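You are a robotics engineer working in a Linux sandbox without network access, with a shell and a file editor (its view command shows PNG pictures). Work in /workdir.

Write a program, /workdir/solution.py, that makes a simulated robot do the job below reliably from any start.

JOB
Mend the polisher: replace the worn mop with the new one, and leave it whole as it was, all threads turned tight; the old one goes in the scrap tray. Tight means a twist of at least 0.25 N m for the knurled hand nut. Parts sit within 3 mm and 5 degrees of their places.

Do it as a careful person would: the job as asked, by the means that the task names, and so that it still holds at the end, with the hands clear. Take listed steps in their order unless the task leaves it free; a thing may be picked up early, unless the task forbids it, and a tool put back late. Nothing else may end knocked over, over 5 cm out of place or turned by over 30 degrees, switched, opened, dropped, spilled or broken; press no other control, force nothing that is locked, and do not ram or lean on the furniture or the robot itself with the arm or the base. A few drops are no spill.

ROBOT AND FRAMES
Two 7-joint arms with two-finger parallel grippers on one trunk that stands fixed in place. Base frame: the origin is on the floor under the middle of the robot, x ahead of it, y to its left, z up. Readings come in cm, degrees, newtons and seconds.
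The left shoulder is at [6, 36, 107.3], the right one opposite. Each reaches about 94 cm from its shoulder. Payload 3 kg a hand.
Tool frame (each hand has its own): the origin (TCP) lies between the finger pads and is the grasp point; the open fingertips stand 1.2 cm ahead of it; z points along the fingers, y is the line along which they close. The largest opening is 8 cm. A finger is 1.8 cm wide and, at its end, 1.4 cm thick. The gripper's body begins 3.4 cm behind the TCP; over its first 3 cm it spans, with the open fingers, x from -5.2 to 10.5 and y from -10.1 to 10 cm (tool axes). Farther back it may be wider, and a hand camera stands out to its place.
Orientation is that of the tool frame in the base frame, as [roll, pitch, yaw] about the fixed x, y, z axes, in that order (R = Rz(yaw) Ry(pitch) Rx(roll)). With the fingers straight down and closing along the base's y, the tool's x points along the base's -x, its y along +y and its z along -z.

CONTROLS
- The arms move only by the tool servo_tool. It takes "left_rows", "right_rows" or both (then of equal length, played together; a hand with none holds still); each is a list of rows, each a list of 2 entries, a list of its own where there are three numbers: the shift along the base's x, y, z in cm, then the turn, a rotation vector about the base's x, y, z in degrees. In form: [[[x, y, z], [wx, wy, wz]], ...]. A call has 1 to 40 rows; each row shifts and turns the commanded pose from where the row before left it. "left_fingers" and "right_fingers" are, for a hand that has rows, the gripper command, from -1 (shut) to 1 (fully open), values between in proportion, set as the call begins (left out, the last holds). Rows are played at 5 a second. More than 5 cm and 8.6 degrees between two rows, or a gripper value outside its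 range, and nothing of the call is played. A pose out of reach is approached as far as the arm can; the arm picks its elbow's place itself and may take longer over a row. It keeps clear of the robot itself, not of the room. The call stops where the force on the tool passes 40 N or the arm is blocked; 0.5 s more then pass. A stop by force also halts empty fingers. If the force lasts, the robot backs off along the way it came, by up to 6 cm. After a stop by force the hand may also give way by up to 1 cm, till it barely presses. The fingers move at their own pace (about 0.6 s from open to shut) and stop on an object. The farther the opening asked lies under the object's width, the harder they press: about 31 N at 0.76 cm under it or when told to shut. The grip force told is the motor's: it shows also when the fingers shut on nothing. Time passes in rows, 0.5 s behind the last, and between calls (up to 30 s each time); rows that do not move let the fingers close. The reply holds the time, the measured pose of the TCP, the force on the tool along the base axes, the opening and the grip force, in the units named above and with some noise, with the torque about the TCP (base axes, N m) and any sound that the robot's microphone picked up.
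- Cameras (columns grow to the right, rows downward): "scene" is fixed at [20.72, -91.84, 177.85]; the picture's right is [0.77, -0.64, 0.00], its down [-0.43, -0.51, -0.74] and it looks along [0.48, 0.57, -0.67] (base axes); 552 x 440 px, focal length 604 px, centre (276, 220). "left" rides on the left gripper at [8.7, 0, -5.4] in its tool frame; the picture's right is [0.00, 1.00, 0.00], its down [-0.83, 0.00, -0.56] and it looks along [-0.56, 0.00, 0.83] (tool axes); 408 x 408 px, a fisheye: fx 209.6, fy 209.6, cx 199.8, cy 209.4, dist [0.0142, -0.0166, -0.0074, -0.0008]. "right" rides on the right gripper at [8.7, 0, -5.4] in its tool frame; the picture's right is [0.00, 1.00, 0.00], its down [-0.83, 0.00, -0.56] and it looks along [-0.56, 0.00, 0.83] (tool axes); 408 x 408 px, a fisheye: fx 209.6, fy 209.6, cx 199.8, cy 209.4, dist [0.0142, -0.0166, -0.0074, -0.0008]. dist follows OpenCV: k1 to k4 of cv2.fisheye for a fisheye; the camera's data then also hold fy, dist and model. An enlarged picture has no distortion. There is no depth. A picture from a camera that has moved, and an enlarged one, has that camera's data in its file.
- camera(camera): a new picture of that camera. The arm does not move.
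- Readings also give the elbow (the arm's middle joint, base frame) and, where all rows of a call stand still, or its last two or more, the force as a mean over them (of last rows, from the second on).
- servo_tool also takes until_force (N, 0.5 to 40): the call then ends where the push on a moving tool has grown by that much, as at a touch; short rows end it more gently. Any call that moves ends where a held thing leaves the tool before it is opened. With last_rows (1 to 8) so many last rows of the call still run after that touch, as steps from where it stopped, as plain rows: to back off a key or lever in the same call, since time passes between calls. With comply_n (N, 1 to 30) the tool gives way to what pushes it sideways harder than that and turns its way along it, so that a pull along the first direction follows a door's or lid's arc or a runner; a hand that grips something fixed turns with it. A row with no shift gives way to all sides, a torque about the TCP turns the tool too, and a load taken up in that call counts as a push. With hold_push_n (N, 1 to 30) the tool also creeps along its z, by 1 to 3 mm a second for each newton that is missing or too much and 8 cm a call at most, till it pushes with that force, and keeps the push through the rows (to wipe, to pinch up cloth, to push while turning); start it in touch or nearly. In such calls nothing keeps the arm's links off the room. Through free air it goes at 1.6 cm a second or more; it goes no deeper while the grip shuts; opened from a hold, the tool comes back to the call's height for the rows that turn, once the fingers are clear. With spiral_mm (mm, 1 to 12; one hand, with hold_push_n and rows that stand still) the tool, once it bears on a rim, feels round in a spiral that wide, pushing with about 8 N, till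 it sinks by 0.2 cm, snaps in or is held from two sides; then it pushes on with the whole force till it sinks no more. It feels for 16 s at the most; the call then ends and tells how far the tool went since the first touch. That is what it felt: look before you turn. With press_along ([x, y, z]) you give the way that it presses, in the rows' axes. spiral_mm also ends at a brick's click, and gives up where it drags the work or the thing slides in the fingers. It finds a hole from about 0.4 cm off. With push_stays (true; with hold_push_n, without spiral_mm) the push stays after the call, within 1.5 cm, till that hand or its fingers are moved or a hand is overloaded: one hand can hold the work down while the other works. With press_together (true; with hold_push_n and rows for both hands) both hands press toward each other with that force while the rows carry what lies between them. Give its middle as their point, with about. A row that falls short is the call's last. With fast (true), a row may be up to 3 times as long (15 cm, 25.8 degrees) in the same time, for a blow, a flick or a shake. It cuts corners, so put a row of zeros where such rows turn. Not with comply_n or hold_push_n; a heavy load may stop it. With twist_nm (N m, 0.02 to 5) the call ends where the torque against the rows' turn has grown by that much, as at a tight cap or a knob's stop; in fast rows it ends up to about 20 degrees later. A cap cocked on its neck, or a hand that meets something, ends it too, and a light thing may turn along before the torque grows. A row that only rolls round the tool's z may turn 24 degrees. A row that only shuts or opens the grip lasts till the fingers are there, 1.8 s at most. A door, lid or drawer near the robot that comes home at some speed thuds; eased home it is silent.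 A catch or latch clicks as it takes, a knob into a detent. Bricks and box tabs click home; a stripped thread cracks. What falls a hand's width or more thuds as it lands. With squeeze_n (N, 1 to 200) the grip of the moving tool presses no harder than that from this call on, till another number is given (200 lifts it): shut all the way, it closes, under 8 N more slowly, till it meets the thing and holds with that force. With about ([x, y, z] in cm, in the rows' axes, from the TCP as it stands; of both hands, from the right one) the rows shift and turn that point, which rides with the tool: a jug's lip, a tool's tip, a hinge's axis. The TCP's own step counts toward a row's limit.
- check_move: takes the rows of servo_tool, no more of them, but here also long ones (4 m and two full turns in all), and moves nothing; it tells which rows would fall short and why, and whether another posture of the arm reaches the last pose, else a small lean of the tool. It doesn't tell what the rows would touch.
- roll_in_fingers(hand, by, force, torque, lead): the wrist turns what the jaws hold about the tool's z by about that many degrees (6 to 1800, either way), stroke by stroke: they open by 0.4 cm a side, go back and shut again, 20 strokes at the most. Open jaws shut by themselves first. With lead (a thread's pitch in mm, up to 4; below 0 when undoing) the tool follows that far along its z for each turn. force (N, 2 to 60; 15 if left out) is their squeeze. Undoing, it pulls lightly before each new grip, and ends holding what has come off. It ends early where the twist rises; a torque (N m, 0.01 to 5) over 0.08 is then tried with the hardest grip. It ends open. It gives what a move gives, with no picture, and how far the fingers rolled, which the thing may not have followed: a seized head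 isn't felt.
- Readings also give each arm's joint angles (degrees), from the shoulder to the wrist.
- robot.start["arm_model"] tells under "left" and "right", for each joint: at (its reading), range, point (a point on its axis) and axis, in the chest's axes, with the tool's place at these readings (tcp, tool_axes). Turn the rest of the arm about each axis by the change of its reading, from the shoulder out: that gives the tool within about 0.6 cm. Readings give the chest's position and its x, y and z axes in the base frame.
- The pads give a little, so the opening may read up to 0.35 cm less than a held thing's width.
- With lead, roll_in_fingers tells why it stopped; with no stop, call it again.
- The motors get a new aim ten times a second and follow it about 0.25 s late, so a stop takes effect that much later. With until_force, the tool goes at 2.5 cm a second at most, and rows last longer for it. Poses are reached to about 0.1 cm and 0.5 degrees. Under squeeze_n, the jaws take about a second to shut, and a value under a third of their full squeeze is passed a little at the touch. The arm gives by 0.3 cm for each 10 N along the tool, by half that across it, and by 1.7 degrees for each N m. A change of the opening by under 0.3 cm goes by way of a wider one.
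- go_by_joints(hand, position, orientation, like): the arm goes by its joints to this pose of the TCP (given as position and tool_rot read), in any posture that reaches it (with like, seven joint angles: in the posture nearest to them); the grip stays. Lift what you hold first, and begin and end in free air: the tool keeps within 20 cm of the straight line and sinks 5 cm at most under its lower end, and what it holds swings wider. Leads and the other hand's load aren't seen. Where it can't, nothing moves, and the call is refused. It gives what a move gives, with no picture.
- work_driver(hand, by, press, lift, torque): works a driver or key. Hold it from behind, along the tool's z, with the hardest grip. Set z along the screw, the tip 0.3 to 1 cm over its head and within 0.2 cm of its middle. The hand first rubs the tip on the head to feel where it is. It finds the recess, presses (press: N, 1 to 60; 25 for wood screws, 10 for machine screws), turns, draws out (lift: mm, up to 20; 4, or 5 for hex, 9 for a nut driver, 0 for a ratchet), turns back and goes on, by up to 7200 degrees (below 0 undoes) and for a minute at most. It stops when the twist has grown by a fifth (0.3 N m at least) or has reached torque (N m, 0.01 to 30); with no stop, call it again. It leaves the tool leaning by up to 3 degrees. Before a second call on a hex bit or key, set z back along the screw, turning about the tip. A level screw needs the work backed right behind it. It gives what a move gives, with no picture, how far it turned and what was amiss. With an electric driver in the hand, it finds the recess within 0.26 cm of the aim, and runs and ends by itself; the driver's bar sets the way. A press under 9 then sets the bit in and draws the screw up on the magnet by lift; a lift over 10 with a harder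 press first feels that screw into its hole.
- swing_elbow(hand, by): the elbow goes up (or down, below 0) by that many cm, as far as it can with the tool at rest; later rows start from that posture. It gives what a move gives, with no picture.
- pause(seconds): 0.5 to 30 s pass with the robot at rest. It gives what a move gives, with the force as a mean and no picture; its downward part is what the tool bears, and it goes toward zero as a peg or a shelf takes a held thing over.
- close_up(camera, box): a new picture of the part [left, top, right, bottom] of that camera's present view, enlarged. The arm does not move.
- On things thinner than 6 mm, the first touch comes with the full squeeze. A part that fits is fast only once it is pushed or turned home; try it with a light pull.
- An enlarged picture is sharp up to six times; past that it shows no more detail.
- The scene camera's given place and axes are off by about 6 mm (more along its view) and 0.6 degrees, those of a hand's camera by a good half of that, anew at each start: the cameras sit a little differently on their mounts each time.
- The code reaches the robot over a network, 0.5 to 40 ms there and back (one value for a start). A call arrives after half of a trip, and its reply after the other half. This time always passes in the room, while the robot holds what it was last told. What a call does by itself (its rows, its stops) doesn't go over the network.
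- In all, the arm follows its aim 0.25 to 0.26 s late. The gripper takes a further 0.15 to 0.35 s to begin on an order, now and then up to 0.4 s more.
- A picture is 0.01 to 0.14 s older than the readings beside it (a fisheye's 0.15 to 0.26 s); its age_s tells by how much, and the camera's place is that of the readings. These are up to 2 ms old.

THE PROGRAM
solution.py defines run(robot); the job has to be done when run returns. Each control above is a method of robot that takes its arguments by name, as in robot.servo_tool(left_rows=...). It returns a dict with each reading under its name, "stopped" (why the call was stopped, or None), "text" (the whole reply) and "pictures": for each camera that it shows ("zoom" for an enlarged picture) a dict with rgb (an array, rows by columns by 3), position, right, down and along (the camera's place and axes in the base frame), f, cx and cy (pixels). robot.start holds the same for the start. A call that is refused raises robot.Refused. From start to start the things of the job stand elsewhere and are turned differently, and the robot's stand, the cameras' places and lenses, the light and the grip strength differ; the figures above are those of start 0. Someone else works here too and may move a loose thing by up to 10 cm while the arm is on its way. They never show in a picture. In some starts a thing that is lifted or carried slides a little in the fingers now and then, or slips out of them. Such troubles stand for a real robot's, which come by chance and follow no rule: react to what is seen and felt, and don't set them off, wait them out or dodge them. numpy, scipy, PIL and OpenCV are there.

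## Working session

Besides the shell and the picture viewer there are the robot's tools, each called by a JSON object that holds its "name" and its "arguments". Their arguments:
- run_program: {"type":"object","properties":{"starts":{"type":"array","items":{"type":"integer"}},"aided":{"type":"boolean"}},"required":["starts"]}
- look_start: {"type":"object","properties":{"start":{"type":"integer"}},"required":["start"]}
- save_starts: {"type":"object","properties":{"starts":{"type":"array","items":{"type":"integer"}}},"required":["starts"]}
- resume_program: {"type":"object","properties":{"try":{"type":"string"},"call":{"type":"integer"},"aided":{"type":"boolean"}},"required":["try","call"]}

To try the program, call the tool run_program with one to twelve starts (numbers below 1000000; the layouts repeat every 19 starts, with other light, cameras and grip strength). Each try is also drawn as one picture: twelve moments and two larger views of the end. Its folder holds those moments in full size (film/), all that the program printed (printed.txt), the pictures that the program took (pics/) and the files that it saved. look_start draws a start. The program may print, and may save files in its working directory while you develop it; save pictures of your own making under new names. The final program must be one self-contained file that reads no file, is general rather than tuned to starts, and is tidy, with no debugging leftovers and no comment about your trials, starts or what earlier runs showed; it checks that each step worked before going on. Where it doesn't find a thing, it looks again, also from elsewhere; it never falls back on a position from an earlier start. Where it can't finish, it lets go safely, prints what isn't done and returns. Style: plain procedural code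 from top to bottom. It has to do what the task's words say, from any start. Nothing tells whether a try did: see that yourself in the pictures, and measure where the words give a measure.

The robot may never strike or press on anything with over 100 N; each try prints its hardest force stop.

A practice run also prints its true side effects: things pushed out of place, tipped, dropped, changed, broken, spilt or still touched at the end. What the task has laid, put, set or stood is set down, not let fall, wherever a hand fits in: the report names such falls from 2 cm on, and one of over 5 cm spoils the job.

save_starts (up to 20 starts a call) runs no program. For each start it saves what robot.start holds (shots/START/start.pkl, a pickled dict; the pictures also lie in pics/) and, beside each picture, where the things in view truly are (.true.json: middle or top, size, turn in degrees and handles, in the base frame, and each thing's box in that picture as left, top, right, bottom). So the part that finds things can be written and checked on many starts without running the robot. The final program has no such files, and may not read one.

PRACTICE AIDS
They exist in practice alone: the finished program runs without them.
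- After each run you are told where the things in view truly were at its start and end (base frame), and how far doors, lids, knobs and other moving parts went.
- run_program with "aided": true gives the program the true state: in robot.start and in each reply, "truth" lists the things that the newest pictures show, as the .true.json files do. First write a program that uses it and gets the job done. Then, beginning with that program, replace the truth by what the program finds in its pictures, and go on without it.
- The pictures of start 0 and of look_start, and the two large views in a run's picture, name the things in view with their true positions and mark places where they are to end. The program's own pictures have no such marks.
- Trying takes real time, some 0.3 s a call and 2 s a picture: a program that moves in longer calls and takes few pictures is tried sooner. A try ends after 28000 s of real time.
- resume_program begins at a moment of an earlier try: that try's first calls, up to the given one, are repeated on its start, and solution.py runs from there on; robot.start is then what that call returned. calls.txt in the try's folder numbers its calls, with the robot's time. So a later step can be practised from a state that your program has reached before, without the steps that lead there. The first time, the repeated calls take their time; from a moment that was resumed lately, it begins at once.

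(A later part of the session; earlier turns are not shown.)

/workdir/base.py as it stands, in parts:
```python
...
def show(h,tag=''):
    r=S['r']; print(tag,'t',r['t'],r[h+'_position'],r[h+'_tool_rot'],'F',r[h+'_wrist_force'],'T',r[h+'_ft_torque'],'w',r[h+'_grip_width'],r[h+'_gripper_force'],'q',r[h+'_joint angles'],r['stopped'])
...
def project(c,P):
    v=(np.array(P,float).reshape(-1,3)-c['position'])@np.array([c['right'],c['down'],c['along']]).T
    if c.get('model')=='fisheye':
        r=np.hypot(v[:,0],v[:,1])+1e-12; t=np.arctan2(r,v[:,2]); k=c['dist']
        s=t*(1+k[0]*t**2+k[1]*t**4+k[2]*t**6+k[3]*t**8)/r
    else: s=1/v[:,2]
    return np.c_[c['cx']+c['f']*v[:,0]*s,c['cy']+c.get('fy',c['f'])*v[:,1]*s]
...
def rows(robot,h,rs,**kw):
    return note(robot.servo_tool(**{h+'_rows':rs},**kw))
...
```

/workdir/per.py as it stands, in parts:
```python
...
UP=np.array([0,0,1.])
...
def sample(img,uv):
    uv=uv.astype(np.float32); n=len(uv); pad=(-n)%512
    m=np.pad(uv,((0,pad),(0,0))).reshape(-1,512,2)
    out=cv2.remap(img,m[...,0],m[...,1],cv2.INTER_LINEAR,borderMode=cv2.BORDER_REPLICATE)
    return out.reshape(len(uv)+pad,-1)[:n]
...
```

```bash
cd /workdir && cat > g7.py <<'E'
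from per import *
import pickle,time
np.set_printoptions(precision=2,suppress=True,linewidth=190)
def ring(P,r,n=24):
    a=np.arange(n)*2*np.pi/n; return np.array(P)+r*np.c_[np.cos(a),np.sin(a),0*a]
for s in [0,4,6,8,11,13,15,17]:
    D=pickle.load(open(f'runs/014_start{s}/D.pkl','rb'))
    tr={t['name']:np.array(t.get('centre',t.get('top'))) for t in D['truth']}
    A=tr['end cap']*[1,1,0]
    out=[]
    for name,c,pts in [('table',D['survey'][0],np.array([(x,y,74) for x in range(58,72) for y in range(-10,15)])),
        ('cap',D['survey'][0],ring(A+93.4*UP,.4)),('nut',D['survey'][0],ring(A+91.4*UP,1.8)),('cot',D['survey'][0],ring(A+87.2*UP,4.3)),
        ('new',D['survey'][1],ring(tr['new mop']+.4*UP,3.5)),('hub',D['survey'][1],ring(tr['new mop']+1.6*UP,1.3)),('tray',D['survey'][0],ring(tr['scrap tray'],3)),('worn',D['survey'][0],(A+[-5,0,81])[None])]:
        L=np.log(c['rgb'].astype(np.float32)+8); v=np.median(sample(L,project(c,pts)),0)
        if name=='table': W=v; out.append(f'tab {np.exp(v).round()}'); continue
        v=v-W; out.append(f'{name} {np.array([v.mean(),v[0]-v[1],v[1]-v[2]])}')
    print(s,' '.join(out))
E
python g7.py; python - <<'E'
import json
print(json.load(open('/workdir/runs/008_start1/pics/158_zoom.json')))
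E
sed -n 1,12p runs/013_start1/calls.txt | cut -c1-200; ls runs/013_start1 runs/013_start1/pics | head -30
```

```text
0 tab [142. 128. 118.] cap [0.11 0.13 1.25] nut [-0.39  0.92  0.19] cot [ 0.62 -0.03  0.06] new [0.33 0.15 0.37] hub [-0.6   0.1   0.05] tray [-0.62  0.78  0.17] worn [-0.97 -0.03 -0.28]
4 tab [127. 122. 117.] cap [-0.01  0.18  1.26] nut [-0.46  0.86  0.24] cot [0.58 0.01 0.06] new [0.36 0.14 0.38] hub [-0.32  0.05  0.08] tray [-0.64  0.82  0.17] worn [-2.05  0.04 -0.05]
6 tab [ 97.  98. 101.] cap [0.25 0.13 0.51] nut [-0.44  0.88  0.26] cot [0.58 0.03 0.07] new [0.4  0.15 0.38] hub [-0.3   0.04  0.04] tray [-0.67  0.81  0.16] worn [-1.73  0.05 -0.01]
8 tab [115. 118. 118.] cap [0.21 0.08 0.52] nut [-0.3   0.7   0.46] cot [0.6  0.03 0.07] new [0.37 0.15 0.37] hub [-0.3   0.03  0.05] tray [-0.66  0.79  0.15] worn [-1.66  0.07 -0.05]
11 tab [122. 119. 118.] cap [0.08 0.19 1.18] nut [-0.46  0.96  0.14] cot [0.58 0.03 0.07] new [0.14 0.16 0.39] hub [-0.6   0.02  0.08] tray [-0.64  0.81  0.17] worn [-1.83  0.08 -0.13]
13 tab [99. 92. 85.] cap [0.22 0.14 0.62] nut [-0.26  0.45  0.73] cot [0.6  0.02 0.07] new [0.45 0.14 0.39] hub [-0.14  0.08  0.18] tray [-0.69  0.81  0.19] worn [-1.68 -0.01  0.03]
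15 tab [ 98. 100. 106.] cap [0.49 0.1  0.14] nut [0.02 0.28 0.44] cot [0.52 0.03 0.06] new [0.46 0.15 0.37] hub [0.03 0.11 0.25] tray [-0.72  0.8   0.15] worn [-1.43 -0.    0.06]
17 tab [120. 116. 113.] cap [0.18 0.15 0.63] nut [-0.37  0.76  0.34] cot [0.54 0.03 0.07] new [0.34 0.15 0.37] hub [-0.38  0.03  0.08] tray [-0.65  0.81  0.15] worn [-1.75  0.05  0.03]
{'position': [78.79, -17.82, 107.49], 'right': [0.9848, -0.174, 0.005], 'down': [-0.1661, -0.9475, -0.2731], 'along': [0.0522, 0.2681, -0.962], 'f': 637.9, 'cx': 216.5, 'cy': -78.5, 'age_s': 0.169}
1 2.9 s servo_tool
2 5.6 s servo_tool
3 6.8 s servo_tool
4 7.7 s servo_tool
5 8.4 s servo_tool
6 10.6 s servo_tool
7 12.7 s servo_tool
8 13.5 s servo_tool
9 15.6 s servo_tool
10 17.3 s servo_tool
11 18.0 s servo_tool
12 19.5 s servo_tool
runs/013_start1:
calls.txt
film
film.png
pics
printed.txt
solution.py

runs/013_start1/pics:
354_right.json
354_right.png
355_zoom.json
355_zoom.png
357_right.json
357_right.png
361_right.json
361_right.png
362_zoom.json
362_zoom.png
373_right.json
373_right.png
374_zoom.json
374_zoom.png
379_right.json
379_right.png
383_right.json
383_right.png
387_right.json
387_right.png
388_zoom.json
```

```bash
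cd /workdir && cat runs/013_start1/printed.txt | cut -c1-260 | tail -42; cat runs/006_start1/printed.txt | cut -c1-330 | head -24; cat runs/004_start1/printed.txt | cut -c1-200 | sed -n 5,24p
```

```text
[('new mop', [78.5, -19.0, 81.6]), ('spacer', [67.6, -70.0, 75.0]), ('cotton mop', [66.0, -38.0, 75.6]), ('clamp flange', [62.1, -5.1, 74.6]), ('knurled hand nut', [62.0, -15.0, 74.9]), ('end cap', [62.0, -25.0, 74.9]), ('worn mop', [84.7, 23.0, 76.0]), ('scra
grip clamp flange [62.07, -5.11, 75.4] [-179.8, 0.1, 180.0] F [-0.01, 0.2, 0.23] T [-0.04, 0.02, 0.0] w 5.35  
above [78.56, -19.05, 95.02] [179.9, -0.3, -180.0] F [-0.4, 0.1, -0.7] T [-0.01, 0.02, 0.0] w 5.35  
[([78.5, -19.0, 94.2], 0)]
  in [78.63, -19.07, 93.53] [179.8, 0.4, 180.0] F [0.01, 0.01, -0.67] T [0.02, 0.01, 0.02] w 5.35  
  in [78.66, -19.06, 92.03] [179.8, 0.4, 180.0] F [0.19, 0.11, -0.45] T [-0.03, -0.03, 0.02] w 5.35  
  in [78.6, -19.02, 90.64] [179.8, 0.3, 180.0] F [-2.69, 0.4, 1.24] T [0.02, 0.04, -0.02] w 5.35  
  in [78.58, -19.04, 89.02] [179.8, 0.3, 180.0] F [-3.62, 1.34, 0.87] T [0.0, 0.06, 0.0] w 5.35  
{'name': 'clamp flange', 'centre': [78.6, -19.0, 88.2], 'size': [5.4, 5.4, 1.2], 'yaw': -90.0, 'tilt': 0, 'foot_top_z': [87.6, 88.8]}
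grip knurled hand nut [61.99, -15.0, 75.56] [-179.6, 0.0, -179.7] F [-0.07, -0.01, 0.2] T [-0.01, -0.01, -0.03] w 4.32  
above [78.53, -18.85, 95.01] [-179.9, 0.0, 180.0] F [0.8, 0.2, -0.3] T [0.02, 0.01, 0.0] w 4.32  
[([78.5, -18.9, 94.4], 0)]
  in [78.49, -18.9, 93.58] [-179.9, 0.0, 180.0] F [-0.19, 0.04, -0.32] T [0.01, 0.0, 0.02] w 4.32  
  in [78.51, -19.0, 92.24] [179.9, 0.0, 179.9] F [-4.06, -2.57, 3.93] T [0.03, 0.06, 0.02] w 4.32  
  in [78.51, -19.0, 92.23] [179.9, 0.1, 179.9] F [-2.5, -2.6, 1.3] T [0.08, -0.08, 0.02] w 4.32 stopped in row 5 (ri 
  in [78.51, -19.0, 92.23] [179.8, 0.0, 179.9] F [-2.6, -1.9, -0.5] T [0.03, -0.02, -0.01] w 4.32 stopped in row 5 (ri 
  in [78.51, -19.0, 92.23] [179.8, 0.1, 179.9] F [-2.4, -2.9, 0.5] T [0.07, -0.03, 0.0] w 4.32 stopped in row 5 (ri 
{'name': 'knurled hand nut', 'centre': [78.5, -19.0, 91.5], 'size': [4.4, 4.4, 1.8], 'yaw': 89.0, 'tilt': 0, 'foot_top_z': [90.6, 92.4]}
roll [78.49, -19.01, 92.05] [179.2, -0.1, 179.8] F [0.04, -0.01, 0.07] T [0.01, -0.02, 0.0] w 6.65  
{'stopped': None, 't': 725.5, 'fingers rolled': 540.0, 'strokes': 5, 'pictures': {}}
{'name': 'knurled hand nut', 'centre': [78.5, -19.0, 91.3], 'size': [4.4, 4.4, 1.8], 'yaw': -91.0, 'tilt': 0, 'foot_top_z': [90.4, 92.2]}
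roll [78.51, -19.02, 91.84] [179.3, -0.2, 179.7] F [-0.03, -0.14, -0.16] T [-0.02, 0.01, -0.03] w 6.64  
{'stopped': None, 't': 771.7, 'fingers rolled': 540.0, 'strokes': 5, 'pictures': {}}
{'name': 'knurled hand nut', 'centre': [78.5, -19.0, 91.0], 'size': [4.4, 4.4, 1.8], 'yaw': 88.0, 'tilt': 0, 'foot_top_z': [90.1, 91.9]}
roll [78.53, -18.99, 91.56] [-179.2, -0.1, -179.9] F [0.25, -0.1, -0.05] T [0.0, -0.01, 0.01] w 6.64  
{'stopped': None, 't': 817.4, 'fingers rolled': 540.0, 'strokes': 5, 'pictures': {}}
{'name': 'knurled hand nut', 'centre': [78.5, -19.0, 90.8], 'size': [4.4, 4.4, 1.8], 'yaw': -93.0, 'tilt': 0, 'foot_top_z': [89.9, 91.7]}
roll [78.53, -19.01, 91.27] [-179.7, 0.1, 180.0] F [0.09, -0.17, -0.07] T [-0.03, -0.02, 0.03] w 6.64  
{'stopped': None, 't': 863.6, 'fingers rolled': 540.0, 'strokes': 5, 'pictures': {}}
{'name': 'knurled hand nut', 'centre': [78.5, -19.0, 90.5], 'size': [4.4, 4.4, 1.8], 'yaw': 88.0, 'tilt': 0, 'foot_top_z': [89.6, 91.4]}
roll [78.58, -19.0, 91.26] [-179.9, 0.1, 162.5] F [0.04, 0.12, 0.1] T [0.01, 0.01, 0.01] w 6.62 the twist at the wri 
{'stopped': 'the twist at the wrist rose to the torque asked for', 't': 880.8, 'fingers rolled': 17.0, 'strokes': 2, 'pictures': {}}
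{'name': 'knurled hand nut', 'centre': [78.5, -19.0, 90.5], 'size': [4.4, 4.4, 1.8], 'yaw': 88.0, 'tilt': 0, 'foot_top_z': [89.6, 91.4]}
      new mop [91.4, -34.7, 75.6] [10.0, 10.0, 3.2] -147.0 0
      cotton mop [78.5, -19.0, 86.8] [10.0, 10.0, 3.2] -90.0 0
      clamp flange [78.5, -19.0, 89.0] [5.4, 5.4, 1.2] -90.0 0
      knurled hand nut [78.5, -19.0, 90.7] [4.4, 4.4, 1.8] -42.0 0
      end cap [62.0, -25.0, 74.9] [2.2, 2.2, 1.9] -90.0 0
      worn mop [78.5, -19.0, 81.6] [10.0, 10.0, 3.2] -90.0 0
      scrap tray [84.5, 23.0, 74.4] [12.8, 12.8] -90.0 None
      leaflet [116.6, -10.8, 87.3] [42.0, 19.3, 26.5] -82.0 0
 t 118.4 [78.5, -18.99, 91.54] [-179.2, -0.1, -131.9] F [0.0, 0.1, -0.3] T [-0.04, 0.0, 0.01] w 6.63 0.1 q [7.5, 45.0, 8.2, 74.9, -7.4, 60.3, -31.1] None
0]]
fingers rolled: -360.0
strokes: 4
{'stopped': None, 't': 118.4, 'fingers rolled': -360.0, 'strokes': 4, 'pictures': {}}
[{'name': 'knurled hand nut', 'centre': [78.5, -19.0, 90.9], 'size': [4.4, 4.4, 1.8], 'yaw': -42.0, 'tilt': 0, 'foot_top_z': [90.0, 91.8]}]
 t 157.7 [78.51, -18.97, 91.73] [-178.7, -0.1, -131.7] F [-0.5, -0.5, -0.6] T [-0.04, 0.03, 0.01] w 6.63 0.0 q [8.4, 44.6, 7.1, 75.3, -7.1, 59.9, -31.3] None
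0]]
fingers rolled: -360.0
strokes: 4
{'stopped': None, 't': 157.7, 'fingers rolled': -360.0, 'strokes': 4, 'pictures': {}}
[{'name': 'knurled hand nut', 'centre': [78.5, -19.0, 91.0], 'size': [4.4, 4.4, 1.8], 'yaw': -42.0, 'tilt': 0, 'foot_top_z': [90.1, 91.9]}]
 t 196.7 [78.48, -19.01, 91.92] [-177.9, -0.4, -131.5] F [0.0, 0.0, 0.5] T [-0.03, -0.01, -0.04] w 6.63 0.1 q [9.1, 44.2, 6.3, 75.5, -7.3, 59.8, -31.3] None
0]]
fingers rolled: -360.0
strokes: 4
 t 8.9 [78.54, -19.0, 101.92] [179.8, -0.3, 80.0] F [-0.6, 0.2, 0.3] T [-0.01, 0.02, 0.0] w 7.98 0.1 q [10.4, 39.7, 4.1, 68.1, -2.5, 72.1, 114.4] None
 t 13.7 [78.46, -19.0, 92.92] [179.9, -0.3, 80.0] F [0.1, -0.4, -0.2] T [0.0, 0.05, 0.03] w 4.0 0.2 q [10.7, 43.8, 3.4, 74.4, -2.4, 61.7, 114.3] None
grip t 15.9 [78.48, -19.01, 92.92] [-180.0, -0.1, 79.9] F [0.6, -0.3, 1.1] T [0.02, 0.15, 0.01] w 2.12 38.1 q [10.8, 44.0, 3.3, 74.0, -2.5, 62.1, 114.5] None
pull t 17.3 [78.48, -19.01, 92.92] [-179.9, -0.1, 79.9] F [2.6, 0.8, -2.8] T [0.03, 0.14, -0.01] w 2.12 38.2 q [10.8, 44.0, 3.3, 74.0, -2.5, 62.1, 114.5] None
pull t 18.6 [78.48, -19.01, 92.93] [-180.0, -0.1, 79.9] F [0.5, -0.7, -8.0] T [0.01, 0.09, -0.02] w 2.11 37.8 q [10.8, 43.9, 3.3, 74.1, -2.5, 62.0, 114.5] None
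pull t 20.0 [78.48, -18.95, 93.37] [179.7, 0.0, 79.9] F [0.3, -0.4, 0.1] T [-0.02, -0.02, 0.01] w 2.11 38.0 q [10.9, 43.5, 3.3, 74.3, -2.6, 62.0, 114.6] None
pull t 21.3 [78.46, -18.97, 93.54] [179.7, -0.1, 79.9] F [0.6, -0.8, -0.8] T [-0.01, -0.03, -0.02] w 2.11 38.1 q [10.9, 43.4, 3.3, 74.2, -2.6, 62.2, 114.6] None
pull t 22.6 [78.46, -18.96, 93.63] [179.7, -0.1, 79.9] F [-1.1, 0.5, -0.1] T [0.01, 0.02, -0.01] w 2.11 38.5 q [10.9, 43.3, 3.3, 74.1, -2.6, 62.4, 114.6] None
pull t 24.0 [78.47, -18.94, 93.82] [179.8, -0.1, 79.9] F [-0.8, 0.5, 0.0] T [0.02, 0.0, 0.02] w 2.11 38.2 q [10.9, 43.2, 3.3, 74.0, -2.6, 62.6, 114.6] None
pull t 25.3 [78.47, -18.94, 93.91] [179.8, -0.1, 79.9] F [-0.1, -0.2, -0.3] T [-0.01, -0.02, -0.02] w 2.11 38.1 q [11.0, 43.1, 3.2, 74.0, -2.6, 62.7, 114.6] None
pull t 26.7 [78.48, -18.97, 94.15] [179.8, -0.1, 79.9] F [-0.4, 0.0, -0.7] T [0.03, -0.02, 0.02] w 2.11 38.1 q [11.0, 43.0, 3.2, 73.9, -2.5, 62.9, 114.5] None
      new mop [91.4, -34.7, 75.6] [10.0, 10.0, 3.2] -147.0 0
      cotton mop [78.5, -19.0, 86.8] [10.0, 10.0, 3.2] -90.0 0
      clamp flange [78.5, -19.0, 89.0] [5.4, 5.4, 1.2] -90.0 0
      knurled hand nut [78.5, -19.0, 90.5] [4.4, 4.4, 1.8] -90.0 0
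      end cap [78.5, -18.9, 93.7] [2.2, 2.2, 1.9] -89.0 0
      worn mop [78.5, -19.0, 81.6] [10.0, 10.0, 3.2] -90.0 0
      scrap tray [84.5, 23.0, 74.4] [12.8, 12.8] -90.0 None
      leaflet [116.6, -10.8, 87.3] [42.0, 19.3, 26.5] -82.0 0
 t 28.5 [78.43, -18.96, 97.16] [179.7, -0.1, 79.9] F [0.5, -0.5, -0.1] T [-0.01, 0.01, -0.01] w 2.11 37.5 q [11.1, 41.2, 3.1, 72.4, -2.3, 66.1, 114.4] None
```

```bash
cd /workdir && mkdir -p src && cat > src/a_head.py <<'E'
"""Mend the polisher: strip its spindle, scrap the worn mop, and build it up again with the new one.

Lengths are in cm, angles in degrees. A part's place is the middle of its underside.
"""
import cv2
import numpy as np
from scipy.optimize import least_squares
from scipy.spatial.transform import Rotation

UP = np.array([0.0, 0.0, 1.0])
STILL = [[0, 0, 0], [0, 0, 0]]
SHOULDER = {'left': np.array([6.0, 36.0]), 'right': np.array([6.0, -36.0])}

# seat: height of the underside over the table when on the spindle; grip: height of the lowest
# finger corner over the underside; lean: tilt of the fingers that keeps the palm off the spindle;
# width: opening when held; face: a circle on the top face (radius, height) and its colour against
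# the table (log brightness, red over green, green over blue); rings: (radius, height, look).
MOP_RINGS = [(4.93, 2.0, 'edge'), (1.8, 3.2, 'edge'), (3.1, 2.0, 'dark'), (3.8, 2.0, 'dark')]
PARTS = {
    'end cap': dict(radius=1.1, height=1.9, seat=17.5, grip=0.25, lean=0, width=2.12,
                    face=(0.5, 1.6), colour=(-0.1, 0.17, 1.15),
                    rings=[(1.1, 1.55, 'edge'), (1.1, 0.05, 'edge')]),
    'hand nut': dict(radius=2.2, height=1.8, seat=15.6, grip=0.3, lean=0, width=4.3,
                     face=(1.6, 1.8), colour=(-0.55, 0.88, 0.18),
                     rings=[(2.15, 1.75, 'edge'), (2.15, 0.05, 'edge')]),
    'clamp flange': dict(radius=2.7, height=1.2, seat=14.4, grip=0.25, lean=0, width=5.33,
                         face=(1.8, 1.2), colour=(-0.2, 0.0, 0.0),
                         rings=[(2.7, 1.15, 'edge'), (2.7, 0.05, 'edge'), (0.87, 1.2, 'edge')]),
    'cotton mop': dict(radius=5.0, height=3.2, seat=11.2, grip=2.2, lean=50, width=3.45,
                       face=(3.45, 2.0), colour=(0.5, 0.03, 0.07), rings=MOP_RINGS),
    'spacer': dict(radius=1.6, height=2.0, seat=9.2, grip=0.8, lean=50, width=3.05,
                   face=(1.25, 2.0), colour=(-0.3, -0.45, 0.4),
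                   rings=[(1.6, 2.0, 'edge'), (0.88, 2.0, 'edge')]),
    'worn mop': dict(radius=5.0, height=3.2, seat=6.0, grip=2.2, lean=60, width=3.45,
                     face=(4.2, 2.0), colour=(-1.1, 0.05, 0.1),
                     rings=[(4.93, 2.0, 'edge'), (1.8, 3.2, 'edge'), (2.4, 2.0, 'light')]),
    'new mop': dict(radius=5.0, height=3.2, seat=6.0, grip=2.2, lean=60, width=3.45,
                    face=(3.45, 2.0), colour=(0.3, 0.15, 0.38), rings=MOP_RINGS),
}
TRAY_COLOUR = (-0.66, 0.8, 0.16)
TRAY_SIDE, TRAY_FLOOR, TRAY_RIM = 14.0, 0.4, 2.5
SPINDLE_TIP, THREAD_TOP, TRAVEL = 18.7, 16.6, 24.5  # heights over the table
PITCH_MM = 1.75
NUT_TWIST = 0.4

# Points on the outside of a hand and its wrist, in the tool frame.
HAND_OUTLINE = np.array(
    [(x, y, 1.2) for x in (-0.9, 0.9) for y in (-5.4, -4, 4, 5.4)]
    + [(x, y, z) for x, z in ((-1.5, -3.2), (1.5, -3.2), (-2.6, -6), (-2.6, -9), (2.6, -9))
       for y in np.arange(-10, 10.1, 2.5)]
    + [(x, y, z) for x, z in ((-5.2, -4.4), (-5.2, -8.2), (9.3, -4.6), (11, -6.7)) for y in (-1.7, 1.7)]
    + [(x, y, z) for x, y in ((-5, 0), (0, 5), (0, -5), (5, 0)) for z in range(-11, -28, -4)])

# What is known so far: the last readings, the cameras, the table, the places of the things.
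state = {}


E
cat > src/b_move.py <<'E'
# ---------------------------------------------------------------- moving the hands

def pose(hand):
    reading = state['reading']
    return (np.array(reading[hand + '_position'], float),
            Rotation.from_euler('xyz', reading[hand + '_tool_rot'], degrees=True))


def force(hand):
    reading = state['reading']
    return np.array(reading.get(hand + '_mean force', reading[hand + '_wrist_force']), float)


def holds(hand, name):
    return abs(state['reading'][hand + '_grip_width'] - PARTS[name]['width']) < 0.3


def tool_turn(heading, lean=0):
    """Fingers down, then leaned toward the heading; the hand's camera is on the heading's side."""
    return Rotation.from_euler('xyz', [180, -lean, heading], degrees=True)


def at_height(place, height):
    """The point over a place at that height above the table."""
    return np.array([place[0], place[1], state['base'][2] + height])


def seat(name):
    return state['base'] + PARTS[name]['seat'] * UP


def play(robot, hand, rows, **options):
    """Play the rows, in as many calls as it takes. True if nothing stopped them."""
    for first in range(0, len(rows), 40):
        state['reading'] = robot.servo_tool(**{hand + '_rows': rows[first:first + 40]}, **options)
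        if state['reading']['stopped']:
            return False
    return True


def row(shift=(0, 0, 0), turn=(0, 0, 0)):
    return [[float(v) for v in shift], [float(v) for v in turn]]


def move(robot, hand, position, turn=None, step=4.0, **options):
    here, present = pose(hand)
    shift = position - here
    spin = np.zeros(3) if turn is None else (turn * present.inv()).as_rotvec(degrees=True)
    count = int(max(1, np.ceil(np.linalg.norm(shift) / step), np.ceil(np.linalg.norm(spin) / (2 * step))))
    return play(robot, hand, [row(shift / count, spin / count)] * count + [STILL], **options)


def move_exactly(robot, hand, position, turn, step=4.0, **options):
    return (move(robot, hand, position, turn, step, **options)
            and move(robot, hand, position, turn, step, **options))


def travel(robot, hand, position, turn, step=4.0, height=TRAVEL):
    """Go up, across at a safe height, and down to a pose."""
    here = pose(hand)[0]
    if np.linalg.norm((position - here)[:2]) > 2.5 or (turn * pose(hand)[1].inv()).magnitude() > 0.2:
        level = max(state['base'][2] + height, position[2])
        if here[2] < level - 0.5 and not move(robot, hand, np.r_[here[:2], level], None, step):
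            return False
        if not move(robot, hand, np.r_[position[:2], level], turn, step):
            return False
    return move_exactly(robot, hand, position, turn, step)


def in_reach(robot, hand, position, turn):
    here, present = pose(hand)
    level = max(state['base'][2] + TRAVEL, position[2])
    spin = (turn * present.inv()).as_rotvec(degrees=True)
    reply = robot.check_move(**{hand + '_rows': [row((level - here[2]) * UP),
                                                 row((position - here) * [1, 1, 0], spin),
                                                 row((position[2] - level) * UP)]})
    return 'every row is in reach' in reply['text']


def open_fingers(robot, hand):
    play(robot, hand, [STILL] * 4, **{hand + '_fingers': 1.0})


def shut_fingers(robot, hand):
    play(robot, hand, [STILL] * 7, **{hand + '_fingers': -1.0})


def unwind_wrist(robot, hand, angle):
    """Roll the upright hand back until its last joint reads the angle."""
    spin = state['reading'][hand + '_joint angles'][6] - angle
    count = int(abs(spin) // 8) + 1
    play(robot, hand, [row(turn=spin / count * UP)] * count)


E
cat > src/c_see.py <<'E'
# ---------------------------------------------------------------- pictures

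def axes_of(view):
    return np.array([view['right'], view['down'], view['along']], float)


def project(view, points):
    """Pixels of points (any shape ending in 3) in a pinhole or fisheye picture."""
    local = (points - np.array(view['position'])) @ axes_of(view).T
    if view.get('model') == 'fisheye':
        off_axis = np.hypot(local[..., 0], local[..., 1]) + 1e-9
        angle = np.minimum(np.arctan2(off_axis, local[..., 2]), 1.3)
        scale = angle * np.polyval([*view['dist'][::-1], 1], angle ** 2) / off_axis
    else:
        scale = 1 / np.maximum(local[..., 2], 1e-3)
    return np.stack([view['cx'] + view['f'] * local[..., 0] * scale,
                     view['cy'] + view.get('fy', view['f']) * local[..., 1] * scale], -1)


def sight_line(view, pixel):
    """Direction, in the base frame, of a fisheye picture's pixel."""
    flat = (np.array(pixel) - [view['cx'], view['cy']]) / [view['f'], view['fy']]
    bent = angle = np.linalg.norm(flat) + 1e-9
    for _ in range(10):
        angle = bent / np.polyval([*view['dist'][::-1], 1], angle ** 2)
    return np.r_[flat / bent * np.sin(angle), np.cos(angle)] @ axes_of(view)


def sample(view, image, points):
    """The image's three channels where the points show."""
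    pixels = project(view, points).astype(np.float32).reshape(-1, 2)
    grid = np.pad(pixels, ((0, -len(pixels) % 1024), (0, 0))).reshape(-1, 1024, 2)
    values = cv2.remap(image, grid[..., 0], grid[..., 1], cv2.INTER_LINEAR, borderMode=cv2.BORDER_REPLICATE)
    return values.reshape(-1, 3)[:len(pixels)].reshape(points.shape)


def remounted(view, error):
    """The view with its camera shifted and turned by a mounting error (in the camera's axes)."""
    axes = Rotation.from_rotvec(error[3:]).as_matrix().T @ axes_of(view)
    return dict(view, position=np.array(view['position']) + error[:3] @ axes_of(view),
                right=axes[0], down=axes[1], along=axes[2])


def developed(hand, picture):
    """A picture with its camera's error taken out, and its log colours against the table's."""
    log = np.log(picture['rgb'].astype(np.float32) + 8)
    if hand not in state['table colour']:
        state['table colour'][hand] = np.median(log[100:250, 100:300].reshape(-1, 3), axis=0)
    return dict(remounted(picture, state['mount error'][hand]), log=log - state['table colour'][hand])


def look(robot, hand):
    return developed(hand, robot.camera(camera=hand)['pictures'][hand])


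def look_closely(robot, hand, point, radius):
    """An enlarged picture of what lies within the radius of a point."""
    here, turn = pose(hand)
    lens, offset, axes = state['camera'][hand]
    right, down, along = turn.apply(axes)
    view = remounted(dict(lens, position=here + turn.apply(offset), right=right, down=down, along=along),
                     state['mount error'][hand])
    size = min(lens['rgb'].shape[:2])
    half = min(view['f'] * np.arctan(radius / np.linalg.norm(point - view['position'])), 0.35 * size)
    middle = np.clip(project(view, point), half, size - half)
    box = [int(v) for v in (*(middle - half), *(middle + half))]
    return developed(hand, robot.close_up(camera=hand, box=box)['pictures']['zoom'])


def circle(radius, height, count):
    angles = np.arange(count) * 2 * np.pi / count
    return np.stack([radius * np.cos(angles), radius * np.sin(angles), np.full(count, height)], -1)


def level_grid(middle, reach, step):
    ticks = np.arange(-round(reach / step), round(reach / step) + 1) * step
    return middle + np.stack(np.meshgrid(ticks, ticks, [0], indexing='ij'), -1)[:, :, 0]


def likeness(log, colour):
    """How much log colours look like a colour, from 0 to 1; shade matters less than hue."""
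    shade = np.maximum(np.abs(log.mean(-1) - colour[0]) - 0.3, 0) / 0.45
    hue = np.hypot(log[..., 0] - log[..., 1] - colour[1], log[..., 1] - log[..., 2] - colour[2])
    return np.exp(-0.5 * (shade ** 2 + (hue / (0.1 + 0.22 * np.hypot(*colour[1:]))) ** 2))


def colour_scores(view, name, places):
    part = PARTS[name]
    return likeness(sample(view, view['log'], places[:, None] + circle(*part['face'], 12)), part['colour']).mean(1)


def ring_scores(view, rings, places, spread, count):
    """How clearly the rings show for each of the places, from 0 to 1."""
    distance = np.linalg.norm(places.mean(0) - view['position'])
    image = cv2.GaussianBlur(view['log'], (0, 0), max(0.6, 0.4 * spread * view['f'] / distance))
    total = 0
    for radius, height, kind in rings:
        inner, outer = (sample(view, image, places[:, None] + circle(radius + side, height, count))
                        for side in (-spread, spread))
        if kind == 'edge':
            contrast = np.abs(inner - outer).mean(-1)
        else:
            line = sample(view, image, places[:, None] + circle(radius, height, count))
            sign = 2 if kind == 'dark' else -2
            contrast = np.minimum(sign * (inner - line).mean(-1), sign * (outer - line).mean(-1)).clip(0)
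        total = total + (contrast / (contrast + 0.2)).mean(1)
    return total / len(rings)


def fit_rings(view, rings, guess, reach, depth=0.0):
    """The place within reach of the guess (and within depth along the line of sight) where the
    rings show best, and how clearly they show there."""
    place = np.array(guess, float)
    sight = (place - view['position']) / np.linalg.norm(place - view['position'])
    for spread, side, step, deep, deep_step, count in ((0.24, reach, 0.12, depth, 0.5, 40),
                                                       (0.14, 0.15, 0.05, 0.6, 0.2, 90),
                                                       (0.09, 0.06, 0.02, 0.24, 0.08, 180)):
        layers = np.arange(-deep, deep + 1e-6, deep_step) if depth else np.zeros(1)
        places = (level_grid(place, side, step).reshape(-1, 1, 3) + layers[:, None] * sight).reshape(-1, 3)
        scores = ring_scores(view, rings, places, spread, count)
        place = places[scores.argmax()]
    return place, scores.max()


def measure(robot, hand, name, guess, reach=1.0, depth=0.0):
    """The exact place of a part that stands near the guess, or None if it does not show there."""
    part = PARTS[name]
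    view = look_closely(robot, hand, guess + part['height'] / 2 * UP, part['radius'] + reach + 0.8)
    place, clearness = fit_rings(view, part['rings'], guess, reach, depth)
    colour = colour_scores(view, name, place[None])[0]
    trace('measure', name, place, place - guess, clearness, colour)
    return place if clearness > 0.2 and colour > 0.15 else None


def spot(view, name, near, reach):
    """The likeliest place of a part standing on the table in a wide view, and its score."""
    part = PARTS[name]
    places = level_grid(near, reach, 0.3).reshape(-1, 3)
    sights = places - view['position']
    places = places[sights @ view['along'] > 0.55 * np.linalg.norm(sights, axis=1)]
    colour = colour_scores(view, name, places) if len(places) else np.zeros(0)
    places, colour = places[colour > 0.3], colour[colour > 0.3]
    if not len(places):
        return near, 0.0
    edges = [ring for ring in part['rings'] if ring[2] == 'edge']
    scores = colour * ring_scores(view, edges, places, 0.3, 24)
    trace('spot', name, places[scores.argmax()], scores.max())
    return places[scores.argmax()], scores.max()


def spot_tray(view):
    """The middle of the tray's floor in a wide view, or None."""
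    grid = level_grid(at_height(view['position'] + [20, 0, 0], TRAY_RIM), 40, 0.2)
    red = (likeness(sample(view, view['log'], grid), TRAY_COLOUR) > 0.2).astype(np.uint8)
    red = cv2.morphologyEx(red, cv2.MORPH_CLOSE, np.ones((7, 7), np.uint8))
    for outline in cv2.findContours(red, cv2.RETR_EXTERNAL, cv2.CHAIN_APPROX_SIMPLE)[0]:
        middle, sides, _ = cv2.minAreaRect(outline)
        if all(abs(side * 0.2 - TRAY_SIDE) < 2.2 for side in sides):
            return at_height(grid[0, 0, :2] + 0.2 * np.array(middle[::-1]), TRAY_FLOOR)
    return None


def spot_polisher(views):
    """The table point under the spindle: a yellow cap, seen in two views, over a nut and a white mop."""
    sights = []
    for view in views:
        yellow = (likeness(view['log'], PARTS['end cap']['colour']) > 0.3).astype(np.uint8)
        _, _, boxes, middles = cv2.connectedComponentsWithStats(yellow)
        sights += [(view, sight_line(view, middles[i]))
                   for i in np.argsort(-boxes[1:, 4])[:4] + 1 if boxes[i, 4] >= 20]
    best, best_score = None, 0.1
    for i, (view, line) in enumerate(sights):
        for other, other_line in sights[:i]:
            if other is view:
                continue
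            lines, between = np.c_[line, -other_line], other['position'] - view['position']
            lengths = np.linalg.lstsq(lines, between, rcond=None)[0]
            if lengths.min() < 8 or lengths.max() > 70 or np.linalg.norm(lines @ lengths - between) > 1.2:
                continue
            base = view['position'] + lengths[0] * line - (PARTS['end cap']['seat'] + 1.2) * UP
            score = np.prod([np.mean([colour_scores(v, name, (base + PARTS[name]['seat'] * UP)[None])[0]
                                      for v in (view, other)]) for name in ('hand nut', 'cotton mop')])
            trace('polisher', base, score)
            if score > best_score:
                best, best_score = base, score
    return best


def calibrate(robot, hand, name, guess, stations):
    """Look at one part from several sides; solve for its place and the camera's mounting error."""
    rings = [ring for ring in PARTS[name]['rings'] if ring[0] > 2]
    state['mount error'][hand] = np.zeros(6)
    sightings = []
    for heading, lean, height in stations:
        move(robot, hand, guess + height * UP, tool_turn(heading, lean))
        play(robot, hand, [STILL] * 2)
        view = look_closely(robot, hand, guess + 2 * UP, 7.0)
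        place, clearness = fit_rings(view, rings, guess, 2.0, 2.0)
        trace('calibrate', place, clearness)
        if clearness > 0.15:
            sightings.append((view, axes_of(view) @ (place - view['position'])))

    def misfits(unknowns):
        out = [unknowns[:3] / 0.3, unknowns[3:6] / 0.007]
        for view, seen in sightings:
            camera = remounted(view, unknowns[:6])
            error = axes_of(camera) @ (unknowns[6:] - camera['position']) - seen
            along = error @ seen / (seen @ seen) * seen
            out.append((error - along) / 0.02 + along / 0.1)
        return np.concatenate(out)

    solved = least_squares(misfits, np.r_[np.zeros(6), guess], loss='soft_l1')
    agreeing = np.sum(np.linalg.norm(solved.fun[6:].reshape(-1, 3), axis=1) < 5)
    trace('calibrated', solved.x, np.linalg.norm(solved.fun[6:].reshape(-1, 3), axis=1))
    if agreeing < len(stations) - 1:
        return None
    state['mount error'][hand] = solved.x[:6]
    return solved.x[6:]


def map_table(views):
    """Find the bare table (the largest smooth patch of each view) and what stands tall on it."""
    grid = level_grid(state['base'], 60, 0.5)
    bare = np.zeros(grid.shape[:2], np.uint8)
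    for view in views:
        flat = cv2.GaussianBlur(sample(view, view['log'], grid), (0, 0), 0.8)
        slope = np.hypot(*np.gradient(flat, axis=(0, 1))).max(-1)
        smooth = (slope < 0.06) & (likeness(flat, (-0.15, 0, 0)) > 0.5)
        smooth = cv2.morphologyEx(smooth.astype(np.uint8), cv2.MORPH_OPEN, np.ones((5, 5), np.uint8))
        _, labels, boxes, _ = cv2.connectedComponentsWithStats(smooth, connectivity=4)
        if len(boxes) > 1:
            bare |= labels == boxes[1:, 4].argmax() + 1
    bare = cv2.morphologyEx(bare, cv2.MORPH_CLOSE, np.ones((3, 3), np.uint8))
    table = cv2.fillConvexPoly(np.zeros_like(bare), cv2.convexHull(cv2.findNonZero(bare)), 1)
    room = cv2.distanceTransform(bare, cv2.DIST_L2, 5) * 0.5
    standing = (cv2.distanceTransform(table, cv2.DIST_L2, 5) > 8) & (bare == 0)
    for place, radius in [(state['base'], 11), (state['tray'], 13), (state['places']['new mop'], 8)]:
        standing &= np.linalg.norm((grid - place)[..., :2], axis=-1) > radius
    state['tall'] = grid[::2, ::2][standing[::2, ::2]]
    state['bare'] = np.c_[grid[::4, ::4].reshape(-1, 3), room[::4, ::4].ravel()]
    return bare, standing


E
cat > t1.py <<'E'
import pickle,time
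src=''.join(open('src/'+f).read() for f in ['a_head.py','b_move.py','c_see.py'])
exec(src)
np.set_printoptions(precision=2,suppress=True,linewidth=190)
def trace(*a): print('   ',*a)
ims=[]
for s in [0,4,6,8,11,13,15,17]:
    D=pickle.load(open(f'runs/014_start{s}/D.pkl','rb'))
    tr={t['name']:np.array(t.get('centre',t.get('top'))) for t in D['truth']}
    state.update({'table colour':{},'mount error':{'left':np.zeros(6),'right':np.zeros(6)},'places':{}})
    t0=time.time()
    views=[developed('right',c) for c in D['survey']]; lv=developed('left',D['left'])
    b=spot_polisher(views); state['base']=tr['end cap']*[1,1,0]+74*UP
    print(s,'polisher err',b-state['base'])
    r=max((spot(v,'new mop',state['base'],45) for v in views),key=lambda x:x[1]); state['places']['new mop']=r[0]
    state['tray']=spot_tray(lv)
    print('  mop',r[0]-tr['new mop'],r[1],'tray',state['tray']-tr['scrap tray'],spot_tray(views[0]),time.time()-t0)
    bare,st=map_table(views+[lv]); im=np.dstack([bare*150+st*255,bare*150,bare*150]).astype(np.uint8)[::-1,::-1]
    ims.append(im)
from PIL import Image
Image.fromarray(np.vstack([np.hstack(ims[:4]),np.hstack(ims[4:])])).resize((1446,723)).save('/tmp/m.png')
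E
python t1.py
```

```text
    polisher [ 79.29 -19.32  73.76] 0.4216781978202386
0 polisher err [ 0.79 -0.32 -0.24]
    spot new mop [ 78.5 -36.4  74. ] 0.6063638017467747
    spot new mop [ 78.5 -37.   74. ] 0.6203455976661654
  mop [ 0.2 -0.2 -1.6] 0.6203455976661654 tray [-1.28  0.42  0.  ] [84.92 22.21 74.4 ] 0.4634087085723877
    polisher [ 78.33 -14.5   74.29] 0.4213862008502958
4 polisher err [-0.17 -0.5   0.29]
    spot new mop [ 79.1 -37.4  74. ] 0.6548175987152481
    spot new mop [ 79.4 -37.4  74. ] 0.6427832811668319
  mop [-0.3 -0.4 -1.6] 0.6548175987152481 tray [-1.03  0.34  0.  ] [84.05 26.76 74.4 ] 0.3565986156463623
    polisher [ 78.54 -19.1   73.55] 0.42922196412520625
6 polisher err [ 0.04 -0.1  -0.45]
    spot new mop [ 83.3 -42.7  74. ] 0.6201115264246886
    spot new mop [ 83.3 -43.3  74. ] 0.620755729514025
  mop [-0.7  0.2 -1.6] 0.620755729514025 tray [-0.58  0.    0.  ] [83.79 22.3  74.4 ] 0.4520716667175293
    polisher [ 78.63 -19.06  73.1 ] 0.4564259484703203
8 polisher err [ 0.13 -0.06 -0.9 ]
    spot new mop [ 80.9 -36.7  74. ] 0.6366476835800201
    spot new mop [ 80.9 -37.3  74. ] 0.6286368795903662
  mop [-0.5  0.5 -1.6] 0.6366476835800201 tray [-1.52  0.29  0.  ] [83.67 21.99 74.4 ] 0.3522317409515381
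    polisher [ 78.33 -14.29  73.9 ] 0.4436953933818208
11 polisher err [-0.17 -0.29 -0.1 ]
    spot new mop [ 64.1 -17.9  74. ] 0.6181474705149342
    spot new mop [ 64.1 -18.2  74. ] 0.6182676311548252
  mop [-0.3 -0.5 -1.6] 0.6182676311548252 tray [-0.91  0.    0.  ] [83.63 26.79 74.4 ] 0.34597063064575195
    polisher [ 78.18 -19.47  73.69] 0.4503231276181385
13 polisher err [-0.32 -0.47 -0.31]
    spot new mop [ 82.4 -37.6  74. ] 0.5762299261874003
    spot new mop [ 82.4 -38.2  74. ] 0.6074315191355102
  mop [-0.8 -0.3 -1.6] 0.6074315191355102 tray [-1.08  0.13  0.  ] [83.64 22.1  74.4 ] 0.4598500728607178
    polisher [ 77.98 -19.19  73.17] 0.4597473277825537
15 polisher err [-0.52 -0.19 -0.83]
    spot new mop [ 81.5 -43.9  74. ] 0.5513020290250947
    spot new mop [ 81.5 -44.5  74. ] 0.5868553112520255
  mop [-1.1  0.  -1.6] 0.5868553112520255 tray [-0.53  0.04  0.  ] [82.63 21.71 74.4 ] 0.3562133312225342
    polisher [ 78.45 -14.45  73.48] 0.42342644353937703
17 polisher err [-0.05 -0.45 -0.52]
    spot new mop [ 77.  -27.8  74. ] 0.6458018796725844
    spot new mop [ 77.  -28.4  74. ] 0.6707554380628491
  mop [-0.6 -0.6 -1.6] 0.6707554380628491 tray [-1.22  0.12  0.  ] [83.51 26.57 74.4 ] 0.4015939235687256
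```

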